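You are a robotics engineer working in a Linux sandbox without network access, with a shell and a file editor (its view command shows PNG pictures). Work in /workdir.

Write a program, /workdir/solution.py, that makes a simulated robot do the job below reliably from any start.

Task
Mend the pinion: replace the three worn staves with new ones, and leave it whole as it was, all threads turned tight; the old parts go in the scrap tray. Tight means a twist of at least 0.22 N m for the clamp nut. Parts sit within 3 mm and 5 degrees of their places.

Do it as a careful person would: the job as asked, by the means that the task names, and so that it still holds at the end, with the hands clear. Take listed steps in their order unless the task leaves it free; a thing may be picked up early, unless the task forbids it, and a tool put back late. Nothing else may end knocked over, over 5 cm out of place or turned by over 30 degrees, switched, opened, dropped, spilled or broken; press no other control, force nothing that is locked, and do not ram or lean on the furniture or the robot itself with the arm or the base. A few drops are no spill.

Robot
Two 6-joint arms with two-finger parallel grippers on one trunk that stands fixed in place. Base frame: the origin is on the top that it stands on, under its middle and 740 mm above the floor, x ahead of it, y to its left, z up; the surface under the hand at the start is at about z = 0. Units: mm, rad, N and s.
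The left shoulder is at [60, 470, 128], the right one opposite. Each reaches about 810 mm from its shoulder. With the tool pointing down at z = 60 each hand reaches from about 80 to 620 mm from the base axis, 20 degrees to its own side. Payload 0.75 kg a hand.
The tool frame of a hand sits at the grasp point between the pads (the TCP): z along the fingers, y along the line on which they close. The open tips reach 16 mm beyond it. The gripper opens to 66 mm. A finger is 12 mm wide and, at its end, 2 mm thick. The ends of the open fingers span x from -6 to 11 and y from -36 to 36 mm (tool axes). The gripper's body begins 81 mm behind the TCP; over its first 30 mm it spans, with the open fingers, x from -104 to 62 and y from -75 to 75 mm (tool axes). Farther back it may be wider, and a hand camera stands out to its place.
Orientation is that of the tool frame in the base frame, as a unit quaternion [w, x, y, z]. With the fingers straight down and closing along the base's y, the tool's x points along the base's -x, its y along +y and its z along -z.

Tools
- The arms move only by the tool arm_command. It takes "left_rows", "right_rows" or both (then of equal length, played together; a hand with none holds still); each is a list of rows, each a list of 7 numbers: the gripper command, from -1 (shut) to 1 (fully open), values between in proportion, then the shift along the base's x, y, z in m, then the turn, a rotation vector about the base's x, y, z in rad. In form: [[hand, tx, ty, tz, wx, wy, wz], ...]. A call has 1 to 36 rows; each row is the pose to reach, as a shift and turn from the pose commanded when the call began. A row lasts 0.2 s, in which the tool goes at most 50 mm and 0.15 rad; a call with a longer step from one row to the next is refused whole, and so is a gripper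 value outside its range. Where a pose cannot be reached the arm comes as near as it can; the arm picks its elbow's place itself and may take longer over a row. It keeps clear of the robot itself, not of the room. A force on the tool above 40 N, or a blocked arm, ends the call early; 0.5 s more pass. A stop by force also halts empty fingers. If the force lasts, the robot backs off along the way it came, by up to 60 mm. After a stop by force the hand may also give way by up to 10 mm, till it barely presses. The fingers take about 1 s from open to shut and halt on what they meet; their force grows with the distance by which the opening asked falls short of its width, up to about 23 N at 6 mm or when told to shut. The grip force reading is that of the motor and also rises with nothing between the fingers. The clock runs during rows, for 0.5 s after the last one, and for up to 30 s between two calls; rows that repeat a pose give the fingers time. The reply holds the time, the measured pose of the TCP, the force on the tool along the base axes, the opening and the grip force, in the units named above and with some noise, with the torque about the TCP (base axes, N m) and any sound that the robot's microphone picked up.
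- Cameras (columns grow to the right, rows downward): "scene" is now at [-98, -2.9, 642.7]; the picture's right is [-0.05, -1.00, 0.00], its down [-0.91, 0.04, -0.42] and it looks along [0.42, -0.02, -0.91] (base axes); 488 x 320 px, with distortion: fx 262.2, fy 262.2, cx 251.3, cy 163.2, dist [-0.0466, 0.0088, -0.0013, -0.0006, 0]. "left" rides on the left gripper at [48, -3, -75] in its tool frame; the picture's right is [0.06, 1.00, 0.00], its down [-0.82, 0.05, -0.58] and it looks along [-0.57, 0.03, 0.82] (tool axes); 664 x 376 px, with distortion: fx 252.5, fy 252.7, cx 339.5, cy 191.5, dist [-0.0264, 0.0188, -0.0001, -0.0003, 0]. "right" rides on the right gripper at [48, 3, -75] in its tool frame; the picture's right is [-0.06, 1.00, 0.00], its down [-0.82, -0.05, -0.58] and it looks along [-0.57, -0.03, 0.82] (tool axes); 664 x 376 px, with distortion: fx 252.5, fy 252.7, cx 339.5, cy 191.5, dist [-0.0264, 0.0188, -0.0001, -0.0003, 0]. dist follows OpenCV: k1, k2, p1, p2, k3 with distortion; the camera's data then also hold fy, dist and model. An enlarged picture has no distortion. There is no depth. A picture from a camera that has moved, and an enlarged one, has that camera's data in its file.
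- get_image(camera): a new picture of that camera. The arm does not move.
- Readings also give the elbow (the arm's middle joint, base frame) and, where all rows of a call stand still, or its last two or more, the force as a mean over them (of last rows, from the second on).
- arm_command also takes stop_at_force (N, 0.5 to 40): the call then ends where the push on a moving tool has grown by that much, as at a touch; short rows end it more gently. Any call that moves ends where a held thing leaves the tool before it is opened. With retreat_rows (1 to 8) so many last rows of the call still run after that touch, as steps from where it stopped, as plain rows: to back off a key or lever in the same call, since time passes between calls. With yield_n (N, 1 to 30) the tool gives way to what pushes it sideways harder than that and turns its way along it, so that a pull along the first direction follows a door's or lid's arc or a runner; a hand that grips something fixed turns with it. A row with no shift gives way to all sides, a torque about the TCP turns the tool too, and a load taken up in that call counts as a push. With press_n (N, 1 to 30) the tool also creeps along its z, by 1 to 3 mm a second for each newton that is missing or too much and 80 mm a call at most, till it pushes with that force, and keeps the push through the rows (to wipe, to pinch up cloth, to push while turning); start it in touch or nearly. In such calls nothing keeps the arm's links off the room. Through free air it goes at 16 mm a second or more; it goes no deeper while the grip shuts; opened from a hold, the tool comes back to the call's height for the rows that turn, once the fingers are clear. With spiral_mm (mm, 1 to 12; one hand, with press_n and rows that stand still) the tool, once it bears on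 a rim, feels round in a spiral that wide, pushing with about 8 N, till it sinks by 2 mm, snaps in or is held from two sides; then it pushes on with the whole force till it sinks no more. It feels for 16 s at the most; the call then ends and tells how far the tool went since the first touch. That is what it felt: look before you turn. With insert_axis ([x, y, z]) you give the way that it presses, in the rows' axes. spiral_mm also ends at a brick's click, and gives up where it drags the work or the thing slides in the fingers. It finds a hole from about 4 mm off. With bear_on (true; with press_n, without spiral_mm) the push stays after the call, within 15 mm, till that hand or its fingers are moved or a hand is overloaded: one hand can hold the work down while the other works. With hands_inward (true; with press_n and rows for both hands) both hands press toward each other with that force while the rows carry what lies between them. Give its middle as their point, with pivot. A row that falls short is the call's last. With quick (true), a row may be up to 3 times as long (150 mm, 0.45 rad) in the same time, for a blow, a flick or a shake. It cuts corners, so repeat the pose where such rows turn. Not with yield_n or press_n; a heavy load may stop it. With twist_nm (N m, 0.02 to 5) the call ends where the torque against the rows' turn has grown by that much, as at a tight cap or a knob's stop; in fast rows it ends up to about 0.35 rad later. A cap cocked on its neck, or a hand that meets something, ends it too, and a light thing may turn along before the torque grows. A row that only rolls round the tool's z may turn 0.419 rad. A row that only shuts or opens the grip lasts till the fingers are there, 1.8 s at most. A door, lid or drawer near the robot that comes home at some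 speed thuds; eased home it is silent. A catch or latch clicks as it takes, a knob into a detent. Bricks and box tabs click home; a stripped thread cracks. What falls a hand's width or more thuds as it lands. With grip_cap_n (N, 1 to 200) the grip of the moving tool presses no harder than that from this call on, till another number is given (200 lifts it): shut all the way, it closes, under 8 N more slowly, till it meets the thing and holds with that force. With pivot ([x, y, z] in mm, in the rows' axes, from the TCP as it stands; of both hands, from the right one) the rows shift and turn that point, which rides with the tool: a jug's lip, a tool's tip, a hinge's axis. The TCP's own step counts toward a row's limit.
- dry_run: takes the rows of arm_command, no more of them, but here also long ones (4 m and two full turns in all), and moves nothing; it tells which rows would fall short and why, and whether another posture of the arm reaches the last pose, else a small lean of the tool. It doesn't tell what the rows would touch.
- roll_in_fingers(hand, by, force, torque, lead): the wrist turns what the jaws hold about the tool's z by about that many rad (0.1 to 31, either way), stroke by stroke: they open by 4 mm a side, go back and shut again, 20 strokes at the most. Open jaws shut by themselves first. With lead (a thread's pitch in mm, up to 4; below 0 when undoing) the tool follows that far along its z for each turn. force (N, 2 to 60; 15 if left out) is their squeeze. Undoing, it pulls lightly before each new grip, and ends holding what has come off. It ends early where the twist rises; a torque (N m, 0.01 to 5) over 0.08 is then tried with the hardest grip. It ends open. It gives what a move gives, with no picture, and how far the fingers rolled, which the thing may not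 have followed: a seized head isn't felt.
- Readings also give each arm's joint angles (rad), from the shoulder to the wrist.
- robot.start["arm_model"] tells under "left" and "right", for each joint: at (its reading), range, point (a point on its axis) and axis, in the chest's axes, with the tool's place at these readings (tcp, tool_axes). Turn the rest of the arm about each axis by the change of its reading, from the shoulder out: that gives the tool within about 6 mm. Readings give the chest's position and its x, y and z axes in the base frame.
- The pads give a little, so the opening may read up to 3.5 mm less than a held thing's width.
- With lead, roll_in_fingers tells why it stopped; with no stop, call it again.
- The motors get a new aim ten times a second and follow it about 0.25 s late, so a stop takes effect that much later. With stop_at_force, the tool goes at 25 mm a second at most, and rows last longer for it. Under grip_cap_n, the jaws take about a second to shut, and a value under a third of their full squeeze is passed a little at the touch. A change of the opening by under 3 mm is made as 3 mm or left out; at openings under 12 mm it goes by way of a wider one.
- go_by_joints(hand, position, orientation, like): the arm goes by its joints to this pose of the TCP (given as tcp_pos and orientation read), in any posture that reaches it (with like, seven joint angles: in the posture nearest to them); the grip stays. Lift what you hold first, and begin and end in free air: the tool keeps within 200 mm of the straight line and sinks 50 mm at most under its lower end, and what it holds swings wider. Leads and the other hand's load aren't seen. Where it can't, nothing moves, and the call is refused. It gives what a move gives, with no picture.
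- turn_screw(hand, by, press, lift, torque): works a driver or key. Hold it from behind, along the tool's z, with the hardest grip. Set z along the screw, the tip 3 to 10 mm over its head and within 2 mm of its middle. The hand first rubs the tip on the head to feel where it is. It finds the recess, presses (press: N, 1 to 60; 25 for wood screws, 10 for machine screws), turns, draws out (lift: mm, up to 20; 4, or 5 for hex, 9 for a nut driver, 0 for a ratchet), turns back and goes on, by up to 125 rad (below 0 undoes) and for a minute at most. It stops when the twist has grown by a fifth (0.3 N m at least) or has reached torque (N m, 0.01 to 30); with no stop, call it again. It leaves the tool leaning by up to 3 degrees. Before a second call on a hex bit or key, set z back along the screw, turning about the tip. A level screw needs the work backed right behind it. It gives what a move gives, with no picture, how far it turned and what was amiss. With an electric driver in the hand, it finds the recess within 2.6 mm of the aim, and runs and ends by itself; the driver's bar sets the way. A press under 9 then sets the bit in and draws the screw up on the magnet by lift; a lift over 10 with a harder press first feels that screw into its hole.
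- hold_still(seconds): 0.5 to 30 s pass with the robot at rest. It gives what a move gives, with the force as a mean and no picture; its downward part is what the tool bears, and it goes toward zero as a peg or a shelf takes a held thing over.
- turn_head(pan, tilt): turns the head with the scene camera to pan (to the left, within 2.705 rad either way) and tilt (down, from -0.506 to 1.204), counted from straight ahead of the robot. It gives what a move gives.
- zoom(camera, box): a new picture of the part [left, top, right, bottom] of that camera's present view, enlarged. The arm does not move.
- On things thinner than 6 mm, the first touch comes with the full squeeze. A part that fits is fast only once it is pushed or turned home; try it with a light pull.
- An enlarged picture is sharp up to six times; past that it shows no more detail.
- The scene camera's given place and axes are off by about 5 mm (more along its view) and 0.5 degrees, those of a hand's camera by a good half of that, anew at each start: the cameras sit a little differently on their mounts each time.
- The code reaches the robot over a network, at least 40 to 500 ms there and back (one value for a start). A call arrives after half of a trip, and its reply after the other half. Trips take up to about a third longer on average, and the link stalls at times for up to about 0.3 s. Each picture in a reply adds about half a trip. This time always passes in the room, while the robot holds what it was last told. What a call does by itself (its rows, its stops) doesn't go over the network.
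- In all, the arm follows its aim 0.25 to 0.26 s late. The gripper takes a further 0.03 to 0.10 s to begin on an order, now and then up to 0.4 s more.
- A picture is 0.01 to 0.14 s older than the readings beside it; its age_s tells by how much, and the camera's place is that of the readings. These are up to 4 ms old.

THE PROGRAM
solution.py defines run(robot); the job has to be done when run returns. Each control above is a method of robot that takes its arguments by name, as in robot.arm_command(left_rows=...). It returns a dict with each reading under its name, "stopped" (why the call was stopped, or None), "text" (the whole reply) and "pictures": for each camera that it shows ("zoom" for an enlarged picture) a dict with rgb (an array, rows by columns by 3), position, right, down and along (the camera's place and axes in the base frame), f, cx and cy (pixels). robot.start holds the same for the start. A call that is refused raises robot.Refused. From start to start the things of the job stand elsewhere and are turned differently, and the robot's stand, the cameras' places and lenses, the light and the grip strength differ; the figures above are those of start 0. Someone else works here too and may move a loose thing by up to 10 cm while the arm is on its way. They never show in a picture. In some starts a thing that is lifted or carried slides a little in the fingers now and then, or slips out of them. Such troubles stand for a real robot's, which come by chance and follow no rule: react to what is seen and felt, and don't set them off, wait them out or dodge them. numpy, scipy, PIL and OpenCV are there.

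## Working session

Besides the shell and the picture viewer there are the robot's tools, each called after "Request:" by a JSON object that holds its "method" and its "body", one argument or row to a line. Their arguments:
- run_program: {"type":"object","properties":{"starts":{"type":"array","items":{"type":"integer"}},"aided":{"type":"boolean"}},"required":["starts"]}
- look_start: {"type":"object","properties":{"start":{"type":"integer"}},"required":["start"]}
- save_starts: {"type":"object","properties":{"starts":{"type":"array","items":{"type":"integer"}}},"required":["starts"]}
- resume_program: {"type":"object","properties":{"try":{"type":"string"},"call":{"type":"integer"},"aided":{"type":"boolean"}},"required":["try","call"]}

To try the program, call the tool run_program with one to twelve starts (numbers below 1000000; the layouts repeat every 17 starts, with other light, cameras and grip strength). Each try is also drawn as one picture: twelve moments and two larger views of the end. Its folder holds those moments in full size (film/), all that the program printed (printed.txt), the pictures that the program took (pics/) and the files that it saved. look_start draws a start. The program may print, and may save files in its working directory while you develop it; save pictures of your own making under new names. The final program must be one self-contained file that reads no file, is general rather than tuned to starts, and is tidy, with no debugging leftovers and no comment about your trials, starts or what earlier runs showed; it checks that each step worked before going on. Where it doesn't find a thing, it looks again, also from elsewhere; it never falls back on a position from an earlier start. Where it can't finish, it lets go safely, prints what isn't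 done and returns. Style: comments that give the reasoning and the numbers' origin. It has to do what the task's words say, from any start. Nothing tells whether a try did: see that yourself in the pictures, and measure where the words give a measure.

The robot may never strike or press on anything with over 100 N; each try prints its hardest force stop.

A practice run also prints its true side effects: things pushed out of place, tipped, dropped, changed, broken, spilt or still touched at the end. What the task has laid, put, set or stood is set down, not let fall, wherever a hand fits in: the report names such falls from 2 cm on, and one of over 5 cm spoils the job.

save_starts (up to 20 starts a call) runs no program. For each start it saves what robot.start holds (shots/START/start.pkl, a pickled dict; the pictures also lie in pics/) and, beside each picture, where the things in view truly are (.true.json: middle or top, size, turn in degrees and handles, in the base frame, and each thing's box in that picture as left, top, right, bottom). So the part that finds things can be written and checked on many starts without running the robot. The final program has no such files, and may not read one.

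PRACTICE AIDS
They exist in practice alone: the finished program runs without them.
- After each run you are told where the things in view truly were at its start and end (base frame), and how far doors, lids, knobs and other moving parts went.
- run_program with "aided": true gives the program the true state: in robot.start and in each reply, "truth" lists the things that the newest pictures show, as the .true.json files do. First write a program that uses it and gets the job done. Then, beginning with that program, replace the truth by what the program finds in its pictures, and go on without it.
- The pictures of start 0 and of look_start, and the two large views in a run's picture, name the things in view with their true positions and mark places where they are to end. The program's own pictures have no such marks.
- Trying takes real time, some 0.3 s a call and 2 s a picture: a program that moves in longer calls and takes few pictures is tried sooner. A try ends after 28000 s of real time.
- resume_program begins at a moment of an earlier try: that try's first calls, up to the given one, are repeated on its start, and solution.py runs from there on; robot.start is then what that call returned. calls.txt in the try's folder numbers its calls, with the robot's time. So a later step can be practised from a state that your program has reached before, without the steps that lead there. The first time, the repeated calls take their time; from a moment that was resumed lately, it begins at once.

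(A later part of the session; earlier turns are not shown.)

```bash
cd /workdir && ls runs | tail -15 && wc -l dev/src/*.py && for s in 27 28 29 30 31 32 33 34 35 36 37 43; do echo "== $s"; grep -E '!!|STOPPED' runs/032_start$s/say.txt | head -20; done
```

```text
031_start24
031_start25
031_start26
032_start27
032_start28
032_start29
032_start30
032_start31
032_start32
032_start33
032_start34
032_start35
032_start36
032_start37
032_start43
    96 dev/src/00_head.py
   340 dev/src/10_view.py
   121 dev/src/20_parts.py
    62 dev/src/25_room.py
   407 dev/src/30_arm.py
   216 dev/src/40_bench.py
   287 dev/src/50_clamp.py
   410 dev/src/60_staves.py
    73 dev/src/70_job.py
  2012 total
== 27
[112 306s] STOPPED arm_command stopped in row 5 (left hand): the held thing left the tool; the commanded pose is now the measured one
[112 306s] !! Mishap the left arm was stopped: stopped in row 5 (left hand): the held thing left the tool; the commanded pose is now the measured one play<follow
[203 526s] !! Mishap something is in the way of the right hand lower<_g
[217 554s] !! Mishap the tray is not where it was see_tray<scrap
[223 566s] !! Mishap the tray is not where it was see_tray<scrap
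[229 580s] !! Mishap the part does not show in the hand see_held<_g
[233 588s] !! Mishap the part does not show in the hand see_held<_g
[238 601s] STOPPED arm_command stopped in row 15 (right hand): the force on the tool passed its limit at 52 N (the readings are from after the stop); the commanded pose is now the measured one
[238 601s] !! Mishap the right arm was stopped: stopped in row 15 (right hand): the force on the tool passed its limit at 52 N (the readings are from after the stop); the commanded pose is now the measured one play<follow
[239 602s] !! Mishap the right arm cannot reach [266. -62. 223.] line<glide
== 28
[122 311s] STOPPED arm_command stopped in row 5 (right hand): the force on the tool passed its limit at 40 N (the readings are from after the stop); the commanded pose is now the measured one
[122 311s] !! Mishap the right arm was stopped: stopped in row 5 (right hand): the force on the tool passed its limit at 40 N (the readings are from after the stop); the commanded pose is now the measured one play<follow
== 29
== 30
== 31
== 32
[314 819s] !! Mishap the top disc does not sit as it did disc_on<attempt
== 33
[274 730s] !! Mishap the stave has swivelled in the fingers, which calls for another approach insert<renew
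[281 752s] !! Mishap the stave has swivelled in the fingers, which calls for another approach insert<renew
[283 757s] !! Mishap the left arm cannot reach [338. -90. 196.] swing<travel
[285 762s] !! Mishap the left arm cannot reach [338. -90. 196.] swing<travel
[287 767s] !! Mishap the left arm cannot reach [338. -90. 196.] swing<travel
[289 771s] !! Mishap the left arm cannot reach [338. -90. 196.] swing<travel
[291 776s] !! Mishap the left arm cannot reach [338. -90. 196.] swing<travel
[293 781s] !! Mishap the left arm cannot reach [338. -90. 196.] swing<travel
[295 786s] !! Mishap the left arm cannot reach [338. -90. 196.] swing<travel
[297 791s] !! Mishap the left arm cannot reach [338. -90. 196.] swing<travel
[303 808s] STOPPED arm_command stopped in row 6 (left hand): the held thing left the tool; the commanded pose is now the measured one
[303 808s] !! Mishap the left arm was stopped: stopped in row 6 (left hand): the held thing left the tool; the commanded pose is now the measured one play<follow
[304 810s] !! Mishap the left arm was stopped: it lost its hold play<follow
== 34
== 35
== 36
== 37
[317 786s] STOPPED arm_command stopped in row 5 (left hand): the held thing left the tool; the commanded pose is now the measured one
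[317 786s] !! Mishap the left arm was stopped: stopped in row 5 (left hand): the held thing left the tool; the commanded pose is now the measured one play<follow
== 43
```

```bash
cd /workdir && cat dev/src/00_head.py dev/src/10_view.py dev/src/20_parts.py
```

```text
"""Mend the lantern pinion: nut off, top disc off, three worn staves out, three new ones in, disc and nut back.

Units are mm and rad, in the base frame. The arms read their pose some degrees wrong and stick in their joints, so
each arm is first calibrated against the top disc's holes, and each fit is made from a close look with a hand camera.
"""
import copy
from collections import namedtuple

import cv2
import numpy as np
from scipy import ndimage
from scipy.optimize import least_squares
from scipy.spatial import ConvexHull
from scipy.spatial.transform import Rotation

X, Y, Z = np.eye(3)
DOWN = np.diag([-1.0, 1.0, -1.0])       # the tool's axes with the fingers straight down


class Trouble(Exception):
    """A step that could not be made to work; its text says why."""


class Mishap(Trouble):
    """One try at a step went wrong; the step may be tried again."""


def unit(v):
    v = np.asarray(v, float)
    return v / np.maximum(np.linalg.norm(v, axis=-1, keepdims=True), 1e-12)


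def turn(rotvec):
    return Rotation.from_rotvec(rotvec).as_matrix()


def rotvec(matrix):
    return Rotation.from_matrix(matrix).as_rotvec()


def heading(angle):
    return np.array([np.cos(angle), np.sin(angle), 0.0])


def bearing(v):
    return np.arctan2(v[1], v[0])


def wrap(angle, period=2 * np.pi):
    return (angle + period / 2) % period - period / 2


def at_height(point, z):
    return np.array([point[0], point[1], z], float)


def gap(a, b):
    """Distance between two points, seen from above."""
    return np.hypot(a[0] - b[0], a[1] - b[1])


def ring(centre, radius, count=24):
    return np.array([centre + radius * heading(2 * np.pi * i / count) for i in range(count)])


def box(xs, ys, zs):
    return np.array([(x, y, z) for x in xs for y in ys for z in zs], float)


def hand_axes(side, lean=0.0):
    """Tool axes with the camera's side (tool x) toward the bearing `side`, the wrist leaning that way by `lean`."""
    return turn(Z * (side + np.pi)) @ turn(-Y * lean) @ DOWN


def with_point_at(place, rot, point):
    """The tool's pose with axes `rot` that brings `point` (tool frame) to `place`."""
    return place - rot @ point, rot


def way_out(rot):
    """The steepest way up along the fingers' faces, for a hand with these axes."""
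    return unit(Z - rot[2, 1] * rot[:, 1])


def yaw_of(rot):
    return bearing(rot[:, 0])


def tilt_of(axis):
    return np.arccos(np.clip(axis[2], -1, 1))


def upright(axis):
    """The least rotation that turns `axis` into the vertical."""
    cross = np.cross(unit(axis), Z)
    return turn(unit(cross) * np.arctan2(np.linalg.norm(cross), unit(axis)[2]))


# ---------------------------------------------------------------------------------------------------------------
# Pictures, and fitting outlines to them

RED = np.array([1.0, 0.0, 0.0])         # wood against iron, holes and fingers differs most in red
GREY = np.array([-1.0, 0.5, 0.5])       # steel against wood; a shadow, which dims all colours alike, gives none
ANY = np.zeros(3)                       # for edges whose colours depend on the light or on what lies behind
ORIGIN, LEVEL = np.zeros(3), np.eye(3)
SEEN = 0.5                              # the share of an outline that must show: 0.7 or more does, by chance under 0.4


class View:
    """A picture with its camera's place `eye` and axes `rot` (columns: right, down, along)."""

    def __init__(self, picture):
        self.rgb = picture['rgb'].astype(np.float32)
        self.soft = cv2.GaussianBlur(self.rgb, (0, 0), 0.8) + 8    # the 8 keeps grain in the dark from counting
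        self.eye = np.array(picture['position'], float)
        self.rot = Rotation.from_matrix(np.array([picture[k] for k in ('right', 'down', 'along')]).T).as_matrix()
        self.focal = np.array([picture['f'], picture.get('fy', picture['f'])], float)
        self.centre = np.array([picture['cx'], picture['cy']], float)
        self.dist = np.array(picture.get('dist', np.zeros(5)), float)
        self.clear = np.ones(self.rgb.shape[:2], np.float32)       # 0 where something known is in the way
        self.clear[:3] = self.clear[-3:] = self.clear[:, :3] = self.clear[:, -3:] = 0

    def placed(self, eye, rot):
        view = copy.copy(self)
        view.eye, view.rot = eye, rot
        return view

    def pixels(self, points):
        p = (np.asarray(points, float) - self.eye) @ self.rot
        depth = np.maximum(p[..., 2], 1e-3)
        x, y = p[..., 0] / depth, p[..., 1] / depth
        k1, k2, p1, p2, k3 = self.dist
        r = np.minimum(x * x + y * y, 4.0)      # the lens formula only holds within the picture
        g = 1 + k1 * r + k2 * r * r + k3 * r ** 3
        bent = [x * g + 2 * p1 * x * y + p2 * (r + 2 * x * x), y * g + p1 * (r + 2 * y * y) + 2 * p2 * x * y]
        return np.stack(bent, -1) * self.focal + self.centre

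    def ray(self, pixel):
        lens = np.array([[self.focal[0], 0, self.centre[0]], [0, self.focal[1], self.centre[1]], [0, 0, 1]])
        x, y = cv2.undistortPoints(np.array([[pixel]], float), lens, self.dist)[0, 0]
        return unit(self.rot @ [x, y, 1.0])

    def on_level(self, pixel, z):
        ray = self.ray(pixel)
        return self.eye + ray * (z - self.eye[2]) / ray[2]

    def scale(self, point):
        """Pixels to the mm at that point."""
        return self.focal[0] / ((point - self.eye) @ self.rot[:, 2])

    def box(self, point, zoom):
        """The part of this picture to ask for, to have it enlarged about a point."""
        size = np.array(self.rgb.shape[1::-1])
        half = np.round(size / zoom / 2)
        middle = np.clip(np.round(self.pixels(point)), half, size - half)
        return [int(v) for v in (*(middle - half), *(middle + half))]

    def hide(self, points, margin=2.0):
        """Mark the convex body with these corners, grown by `margin` pixels, as in the way."""
        if np.all((points - self.eye) @ self.rot[:, 2] > 0):
            hull = cv2.convexHull(np.clip(self.pixels(points), -2e4, 2e4).astype(np.int32))
            cv2.fillConvexPoly(self.clear, hull, 0)
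            cv2.polylines(self.clear, [hull], True, 0, int(2 * margin))

    def colours(self, points):
        """The colours at those of the points that are in sight."""
        uv = self.pixels(points)
        return sample(self.soft, uv)[sample(self.clear, uv) > 0.5]


def sample(image, uv):
    """Bilinear look-up at the pixels uv[..., (column, row)]."""
    rows, columns = image.shape[:2]
    u, v = np.clip(uv[..., 0], 0, columns - 1.001), np.clip(uv[..., 1], 0, rows - 1.001)
    i, j = v.astype(int), u.astype(int)
    a, b = v - i, u - j
    if image.ndim == 3:
        a, b = a[..., None], b[..., None]
    return (1 - a) * ((1 - b) * image[i, j] + b * image[i, j + 1]) + \
        a * ((1 - b) * image[i + 1, j] + b * image[i + 1, j + 1])


# An outline is an array with a row for each edge point: its place, the edge's direction, the direction across the
# edge, and the colour that fades in that direction (zero where any change of colour is to count).

def outline(points, along, across, colour):
    points = np.asarray(points, float)
    parts = [np.broadcast_to(part, points.shape) for part in (points, along, across, colour)]
    return np.stack(parts, 1)


def line_edge(a, b, across, colour, count):
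    a, b = np.array(a, float), np.array(b, float)
    return outline(a + (b - a) * ((np.arange(count) + 0.5) / count)[:, None], unit(b - a), across, colour)


def arc_edge(centre, radius, colour, count, middle=0.0, span=2 * np.pi):
    """A level arc about the bearing `middle`; the colour fades outward."""
    angle = middle + span * ((np.arange(count) + 0.5) / count - 0.5)
    out = np.stack([np.cos(angle), np.sin(angle), 0 * angle], 1)
    return outline(np.array(centre, float) + radius * out, np.cross(Z, out), out, colour)


def side_edges(foot, radius, low, high, eye, colour, count):
    """The two lines that bound an upright cylinder as seen from `eye`."""
    toward, spread = bearing(eye - foot), np.arccos(min(radius / max(gap(eye, foot), 1e-6), 1.0))
    outs = heading(toward + spread), heading(toward - spread)
    return np.vstack([line_edge(at_height(foot + radius * o, low), at_height(foot + radius * o, high), o, colour, count)
                      for o in outs])


def behind_posts(points, eye, posts):
    """Which points are hidden from `eye` by upright cylinders (foot, radius, low, high)."""
    hidden = np.zeros(len(points), bool)
    ray = eye - points
    flat = np.maximum(np.sum(ray[:, :2] ** 2, 1), 1e-9)
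    for foot, radius, low, high in posts:
        nearest = np.sum((foot - points)[:, :2] * ray[:, :2], 1) / flat
        miss = np.sum((points + nearest[:, None] * ray - foot)[:, :2] ** 2, 1)
        half = np.sqrt(np.maximum(radius ** 2 - miss, 0) / flat)
        first, last = np.maximum(nearest - half, 0), np.minimum(nearest + half, 1)
        heights = points[:, 2:] + ray[:, 2:] * np.stack([first, last], 1)
        hidden |= (last > first) & (heights.max(1) > low) & (heights.min(1) < high)
    return hidden


class Solid:
    """A convex body given by its corners, with an edge point for every 1.5 mm."""

    def __init__(self, corners):
        hull = ConvexHull(corners)
        self.planes, edges, faces = np.unique(hull.equations.round(6), axis=0), [], []
        for i, neighbours in enumerate(hull.neighbors):
            for j in neighbours[neighbours > i]:
                a, b = hull.points[np.intersect1d(hull.simplices[i], hull.simplices[j])]
                normals = hull.equations[[i, j], :3]
                if normals[0] @ normals[1] < 0.999:
                    edges.append(line_edge(a, b, normals.sum(0), ANY, int(np.ceil(np.linalg.norm(b - a) / 1.5))))
                    faces += [normals] * len(edges[-1])
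        self.edges, self.faces = np.vstack(edges), np.array(faces)

    def shown(self, eye):
        """Its silhouette and those creases that face the eye."""
        facing = np.sum(self.faces * (eye - self.edges[:, :1]), 2) > 0
        sharp = np.sum(self.faces[:, 0] * self.faces[:, 1], 1) < 0.85
        return self.edges[facing.any(1) & (sharp | ~facing.all(1))]

    def hides(self, points, eye):
        height = points @ self.planes[:, :3].T + self.planes[:, 3] + 0.2      # 0.2 spares its own edges
        rate = (eye - points) @ self.planes[:, :3].T + 1e-9
        crossing = -height / rate
        return np.where(rate < 0, crossing, 0).max(1).clip(0) < np.where(rate > 0, crossing, 1).min(1)


def in_picture(view, edges):
    """The pixels of an outline, and the unit steps across it."""
    uv = view.pixels(edges[:, 0])
    along = view.pixels(edges[:, 0] + 0.05 * edges[:, 1]) - uv
    across = unit(np.stack([along[:, 1], -along[:, 0]], 1))
    facing = np.sum((view.pixels(edges[:, 0] + 0.05 * edges[:, 2]) - uv) * across, 1)
    return uv, across * np.where(facing < 0, -1, 1)[:, None]


def contrast(inner, outer, level, colour):
    """How much the colour changes from inner to outer, as a share of `level`."""
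    change = (inner - outer) / level
    return np.where(np.any(colour != 0, -1), np.sum(change * colour, -1), np.sqrt(np.mean(change ** 2, -1)))


def nearest_edges(view, uv, across, colour, reach):
    """For each point, how far across the outline the picture's edge lies, and how strong it is."""
    steps = np.arange(-reach - 1.5, reach + 1.6, 0.5)
    strip = sample(view.soft, uv[:, None] + steps[:, None] * across[:, None])
    slope = contrast(strip[:, :-2], strip[:, 2:], strip.mean(1, keepdims=True), colour[:, None])
    steps = steps[1:-1]
    k = np.argmax((slope * np.exp(-0.5 * (steps / reach) ** 2))[:, 1:-1], 1) + 1
    before, peak, after = (slope[np.arange(len(k)), k + i] for i in (-1, 0, 1))
    between = np.clip(0.5 * (before - after) / np.minimum(before - 2 * peak + after, -1e-9), -1, 1)
    return steps[k] + 0.5 * between, np.where(np.abs(between) < 1, peak, 0)


class Fit:
    """The pose (`pos`, `rot`) of a thing, fitted so that its outline lies on the edges in one view or several.

    shape(eye) gives the outline in the thing's own frame as seen from `eye`, and which of its points are hidden.
    `doubt` is how far the first guess may be off (three shifts, three turns), and `reach` how far edges are sought.
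    Afterwards `share` is the part of the outline in sight that found its edge, and `count` the number of its points.
    """

    def __init__(self, views, shape, pos, rot, doubt, reach):
        doubt = np.array(doubt, float)
        self.pos, self.rot = pos, rot
        # Pixels within which an edge counts as met: the outlines are only true to some 0.3 mm, and the places of
        # several views to 1 mm.
        scale = views[0].scale(self.pos)
        near = max(0.9, scale * (0.3 if len(views) == 1 else 1.3))
        for stage in (1.0, 0.6, 0.35, 0.2, 0.0, 0.0):
            width = max(2 * near, stage * reach * scale)
            rows, offsets, found = map(np.concatenate, zip(*(self.measure(view, shape, width) for view in views)))
            rows = rows * doubt
            away = np.r_[self.pos - pos, rotvec(self.rot @ rot.T)] / doubt
            step = np.zeros(6)
            for narrow in (2, 3, 4, 6):     # ever less weight for edges that belong to something else
                # Edges are good to 0.15 px, but neighbours err alike, so each is counted as 0.5 px.
                weights = found / (1 + ((offsets - rows @ step) * narrow / width) ** 2) ** 2 / 0.5 ** 2
                normal = (rows.T * weights) @ rows + np.eye(6)
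                step = np.linalg.solve(normal, (rows.T * weights) @ offsets - away)
            self.pos, self.rot = self.pos + (step * doubt)[:3], turn((step * doubt)[3:]) @ self.rot
        self.count = int(np.sum(found & (np.abs(offsets - rows @ step) < near)))
        self.share = self.count / max(len(found), 1)

    def measure(self, view, shape, reach):
        edges = posed(view, shape, self.pos, self.rot)
        edges = edges[sample(view.clear, view.pixels(edges[:, 0])) > 0.5]
        uv, across = in_picture(view, edges)
        offsets, strength = nearest_edges(view, uv, across, edges[:, 3], reach)
        by_shift = np.stack([np.sum((view.pixels(edges[:, 0] + 0.01 * a) - uv) * across, 1) / 0.01
                             for a in (X, Y, Z)], 1)
        rows = np.hstack([by_shift, np.cross(edges[:, 0] - self.pos, by_shift)])
        return rows, offsets, strength > 0.02


def posed(view, shape, pos, rot):
    """The unhidden part of a shape's outline, in the view's frame."""
    edges, hidden = shape(rot.T @ (view.eye - pos))
    edges = edges[~hidden].copy()
    edges[:, :3] = edges[:, :3] @ rot.T
    edges[:, 0] += pos
    return edges


def about(shape, point):
    """The same shape, told about another of its points."""
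    def moved(eye):
        edges, hidden = shape(eye + point)
        return edges - [point, ORIGIN, ORIGIN, ORIGIN], hidden
    return moved


def edge_maps(view, colour, slack):
    """For 16 directions, how well an edge across which `colour` fades that way shows within `slack` pixels."""
    logs = np.log(view.soft)
    by_u, by_v = (cv2.Sobel(logs, -1, *order, scale=-1 / 4) for order in ((1, 0), (0, 1)))
    if colour.any():
        by_u, by_v = by_u @ colour.astype(np.float32), by_v @ colour.astype(np.float32)
    slopes = [np.float32(np.cos(a)) * by_u + np.float32(np.sin(a)) * by_v for a in np.arange(16) * np.pi / 8]
    if not colour.any():
        slopes = [np.sqrt(np.mean(slope ** 2, 2)) for slope in slopes[:8]] * 2
    spot = cv2.getStructuringElement(cv2.MORPH_ELLIPSE, (2 * int(slack) + 1,) * 2)
    # Capped, so that a few very sharp edges can't outvote many faint ones.
    maps = [np.clip(slopes[i] - 1.5 * np.abs(slopes[i - 4]), 0, 0.12) * view.clear for i in range(16)]
    return np.array([cv2.GaussianBlur(cv2.dilate(m, spot), (0, 0), slack / 2) for m in maps])


def locate(view, shape, pos, rot, doubt, reach, angles=(0.0,), axis=Z, across=(X, Y)):
    """The best Fit of a shape that lies up to `reach` mm `across` from `pos`, turned about `axis` by one of `angles`."""
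    step = max(1.5, reach / 16)
    steps = np.arange(-int(reach / step), int(reach / step) + 1) * step
    shifts = steps[:, None, None] * across[0] + steps[:, None] * across[1]
    maps, scores = {}, []
    for angle in angles:
        edges = posed(view, shape, pos, turn(angle * axis) @ rot)
        edges = edges[::1 + len(edges) // 150]
        way = np.round(bearing(in_picture(view, edges)[1].T) * 8 / np.pi).astype(int) % 16
        uv = np.clip(view.pixels(edges[:, 0] + shifts[:, :, None]) + 0.5, 0, np.array(view.clear.shape[::-1]) - 1)
        uv, score = uv.astype(int), 0
        for colour in set(map(tuple, edges[:, 3])):
            if colour not in maps:
                maps[colour] = edge_maps(view, np.array(colour), max(1.0, 0.7 * step * view.scale(pos)))
            own = np.all(edges[:, 3] == colour, 1)
            score = score + maps[colour][way[own], uv[:, :, own, 1], uv[:, :, own, 0]].sum(2) / len(edges)
        scores.append(score)
    scores = np.array(scores)
    peaks = sorted(map(tuple, np.argwhere(scores == ndimage.maximum_filter(scores, 3))), key=lambda p: -scores[p])
    return max((Fit([view], shape, pos + shifts[i, j], turn(angles[k] * axis) @ rot, doubt, 1.5 * step)
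                for k, i, j in peaks[:6]), key=lambda fit: fit.count)


class Plan:
    """A view redrawn as a map of the level `z` around `middle`, `half` mm each way, `step` mm to the cell."""

    def __init__(self, view, middle, half, z, step=2.0):
        self.step = step
        x, y = (middle[i] + np.arange(-half[i], half[i] + step / 2, step) for i in (0, 1))
        self.points = np.stack(np.broadcast_arrays(x[:, None], y, float(z)), -1)
        uv = view.pixels(self.points)
        self.known = sample(view.clear, uv) > 0.5
        self.logs = np.log(sample(view.soft, uv)).astype(np.float32)

    def unlike_wood(self):
        """0 for the bench, rising to 1 for what is grey or green. Red over green doesn't change in a shadow."""
        redness = self.logs[..., 0] - self.logs[..., 1]
        wood = np.percentile(redness[self.known], 65)       # most of any view is bench, and that is the reddest
        return np.clip((wood - redness - 0.05) / 0.25, 0, 1)

    def dark_spots(self):
        """Up to 1 for what is under 22 mm across and darker than all around it."""
        red = self.logs[..., 0]
        return np.clip((ndimage.grey_closing(red, int(22 / self.step)) - red) / 0.3, 0, 1)

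    def leave_out(self, points, margin=0.0):
        """Count as unknown what lies among these points, or within `margin` of them, as seen from above."""
        sides = ConvexHull(points[:, :2]).equations
        self.known &= np.max(self.points[..., :2] @ sides[:, :2].T + sides[:, 2], 2) > margin

    def match(self, feature, stamp, size, angles, count=1):
        """The best places for a stamp, as (score, place, angle).

        stamp(x, y) is above 0 on the thing and below 0 around it; the score is the feature's mean on it less 1.5
        times that around it, so that a corner of something larger scores low. Unknown cells count a little against.
        """
        cells = np.arange(-int(size / self.step), int(size / self.step) + 1) * self.step
        known = self.known.astype(np.float32)
        scores = []
        for angle in angles:
            c, s = np.cos(angle), np.sin(angle)
            pattern = stamp(c * cells[:, None] + s * cells, c * cells - s * cells[:, None])
            means = []
            for part, unknown in ((pattern > 0, 0.0), (pattern < 0, 0.6)):
                kernel = (part / part.sum()).astype(np.float32)
                total, share = (cv2.filter2D(image, -1, kernel, borderType=cv2.BORDER_CONSTANT)
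                                for image in (feature.astype(np.float32) * known, known))
                means.append((total + 0.1 * unknown) / (share + 0.1))
            scores.append(means[0] - 1.5 * means[1])
        best, which = np.max(scores, 0), np.argmax(scores, 0)
        peaks = np.argwhere(best == ndimage.maximum_filter(best, int(size / self.step)))
        peaks = sorted(map(tuple, peaks), key=lambda cell: -best[cell])[:count]
        return [(best[cell], self.points[cell], angles[which[cell]]) for cell in peaks]


def block(length, width, border):
    """The stamp of an oblong thing."""
    def stamp(x, y):
        outside = np.maximum(np.abs(x) - length / 2, np.abs(y) - width / 2)
        return (outside < 0) * 1.0 - ((outside > 2) & (outside < border))
    return stamp


# ---------------------------------------------------------------------------------------------------------------
# The parts. Sizes were measured in enlarged pictures; heights named _Z are above the bench.

RING = 50.0                             # the eight staves stand on this radius
STAVE_L, STAVE_R, TENON_L, TENON_R = 96.0, 10.0, 10.0, 6.0
SEAT_Z, FOOT_Z, DISC_Z = 38.0, 28.0, 114.0          # the lower disc's face; a stave's lower tip; the top disc's underside
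DISC_R, DISC_THICK, HOLE_R = 68.5, 15.0, 6.5        # a disc's wooden face, within its iron band
HUB_R, HUB_TOP, SQUARE = 20.0, 38.0, 22.6           # the top disc's hub, from the disc's underside, and its hole
NUT_Z, STUD_Z = 152.0, 164.0            # the nut's base when it is home; the tip of the thread
PITCH = 1.75
RACK, RACK_BAR = (180.0, 80.0), (180.0, 44.0)       # its foot, and the bar on that which has the holes
RACK_TOP_Z, RACK_PITCH = 16.0, 60.0
TRAY, TRAY_RIM_Z, TRAY_FLOOR_Z = (170.0, 130.0), 35.0, 4.0


def hole_place(k):
    return RING * heading(k * np.pi / 4)


def disc_shape(eye):
    """The top disc about the middle of its underside: its rim and its holes."""
    face = DISC_THICK * Z
    edges = np.vstack([arc_edge(face, DISC_R, RED, 120)] +
                      [arc_edge(face + hole_place(k), HOLE_R, -RED, 20) for k in range(8)])
    return edges, behind_posts(edges[:, 0], eye, [(ORIGIN, HUB_R + 1, 0, HUB_TOP + 12)])


def bare_disc_shape(eye):
    """The same without the nut, when the square hole in its hub shows as well."""
    edges, hidden = disc_shape(eye)
    sides = [line_edge(HUB_TOP * Z + SQUARE / 2 * (out - along), HUB_TOP * Z + SQUARE / 2 * (out + along), out, -RED, 14)
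             for out, along in ((X, Y), (-X, Y), (Y, X), (-Y, X))]
    return np.vstack([edges] + sides), np.r_[hidden, np.zeros(4 * 14, bool)]


def blind_holes(view, pos, rot):
    """One of the four holes that face the square's sides doesn't show on the disc's face, which tells its way round.

    Gives the numbers of those that may be that one: more than one if the fingers are in the way.
    """
    change = {}
    for k in (0, 2, 4, 6):
        inner, outer = (view.colours(pos + ring(hole_place(k) + DISC_THICK * Z, r) @ rot.T)
                        for r in (HOLE_R - 1.5, HOLE_R + 2))
        if len(inner) == len(outer) == 24:
            change[k] = np.mean(contrast(inner, outer, (inner + outer) / 2, ANY))
    return [k for k in change if change[k] < 0.4 * max(change.values())] or [k for k in (0, 2, 4, 6) if k not in change]


def holes_stamp(x, y):
    angle = wrap(np.arctan2(y, x), np.pi / 4)
    away = np.hypot(np.hypot(x, y) * np.cos(angle) - RING, np.hypot(x, y) * np.sin(angle))
    return (away < HOLE_R - 1) * 1.0 - ((away > HOLE_R + 3) & (away < 16))


WING = [(8.3, 11.7), (17.2, 24.8), (23.5, 24.8), (26.8, 21.5), (26.8, 12.3), (16.4, 3), (8.3, 3)]   # radius, height
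NUT = [Solid([r * heading(a) + z * Z for r, z in ((18, 0), (18, 3), (9.9, 12)) for a in np.arange(24) * np.pi / 12]),
       *(Solid([(s * r, y, z) for r, z in WING for y in (-2.3, 2.3)]) for s in (-1, 1))]


def nut_shape(eye):
    """The wing nut about the middle of its base, wings along x."""
    edges = np.vstack([solid.shown(eye) for solid in NUT] + [arc_edge(z * Z, 5.8, ANY, 30) for z in (0, 12)])
    return edges, np.any([solid.hides(edges[:, 0], eye) for solid in NUT], 0)


def oblong_edges(size, z, colour, corner=0.0):
    """The sides of a level oblong, but for that much at each corner; the colour fades outward."""
    return np.vstack([line_edge(z * Z + out * a / 2 - along * (b / 2 - corner),
                                z * Z + out * a / 2 + along * (b / 2 - corner), out, colour, 30)
                      for out, along, (a, b) in ((X, Y, size), (-X, Y, size), (Y, X, size[::-1]), (-Y, X, size[::-1]))])


def tray_shape(eye):
    """The straight parts of the tray's rim, about the middle of its underside."""
    edges = oblong_edges(TRAY, TRAY_RIM_Z, GREY, 15)
    return edges, np.zeros(len(edges), bool)


LEAFLET = np.array([(-96, 210, 0), (-96, -210, 0), (52, -210, 265), (52, 210, 265)], float)     # its face's corners


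def leaflet_shape(eye):
    """The face of the leaflet, which stands like a tent, about the middle of its foot."""
    edges = np.vstack([line_edge(LEAFLET[i - 1], LEAFLET[i], out, GREY, 35) for i, out in enumerate((Y, -X, -Y, Z))])
    return edges, np.zeros(len(edges), bool)


def stave_posts(foot):
    return [(foot, STAVE_R, foot[2] + TENON_L, foot[2] + STAVE_L - TENON_L), (foot, TENON_R, foot[2], foot[2] + STAVE_L)]


def stave_edges(foot, eye):
    """An upright stave's outline, without the middle of its sides, which wear has narrowed on the old ones."""
    low, high, toward = foot[2] + TENON_L, foot[2] + STAVE_L - TENON_L, bearing(eye - foot)
    return np.vstack([side_edges(foot, STAVE_R, low, low + 20, eye, ANY, 8),
                      side_edges(foot, STAVE_R, high - 20, high, eye, ANY, 10),
                      arc_edge(at_height(foot, low + 0.3), STAVE_R - 0.1, ANY, 14, toward, 2.8),
                      arc_edge(at_height(foot, high), STAVE_R - 0.4, ANY, 14, toward, 2.8),
                      arc_edge(at_height(foot, high - 0.3), STAVE_R - 0.2, ANY, 14, toward + np.pi, 2.8),
                      arc_edge(at_height(foot, high), TENON_R, ANY, 10, toward, 2.8),
                      side_edges(foot, TENON_R, high, high + 7, eye, ANY, 4),
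                      arc_edge(at_height(foot, foot[2] + STAVE_L), 4.0, ANY, 16)])


def in_shadow_of(posts, edges, eye):
    """Which edge points the posts hide; they are taken a little thin so as to spare their own edges."""
    return behind_posts(edges[:, 0], eye, [(foot, r - 0.6, low + 0.3, high - 0.3) for foot, r, low, high in posts])


def stave_shape(eye):
    """One stave about its lower tip."""
    edges = stave_edges(ORIGIN, eye)
    return edges, in_shadow_of(stave_posts(ORIGIN), edges, eye)


def middle_shape(eye):
    """One stave about its middle."""
    return about(stave_shape, STAVE_L / 2 * Z)(eye)
```

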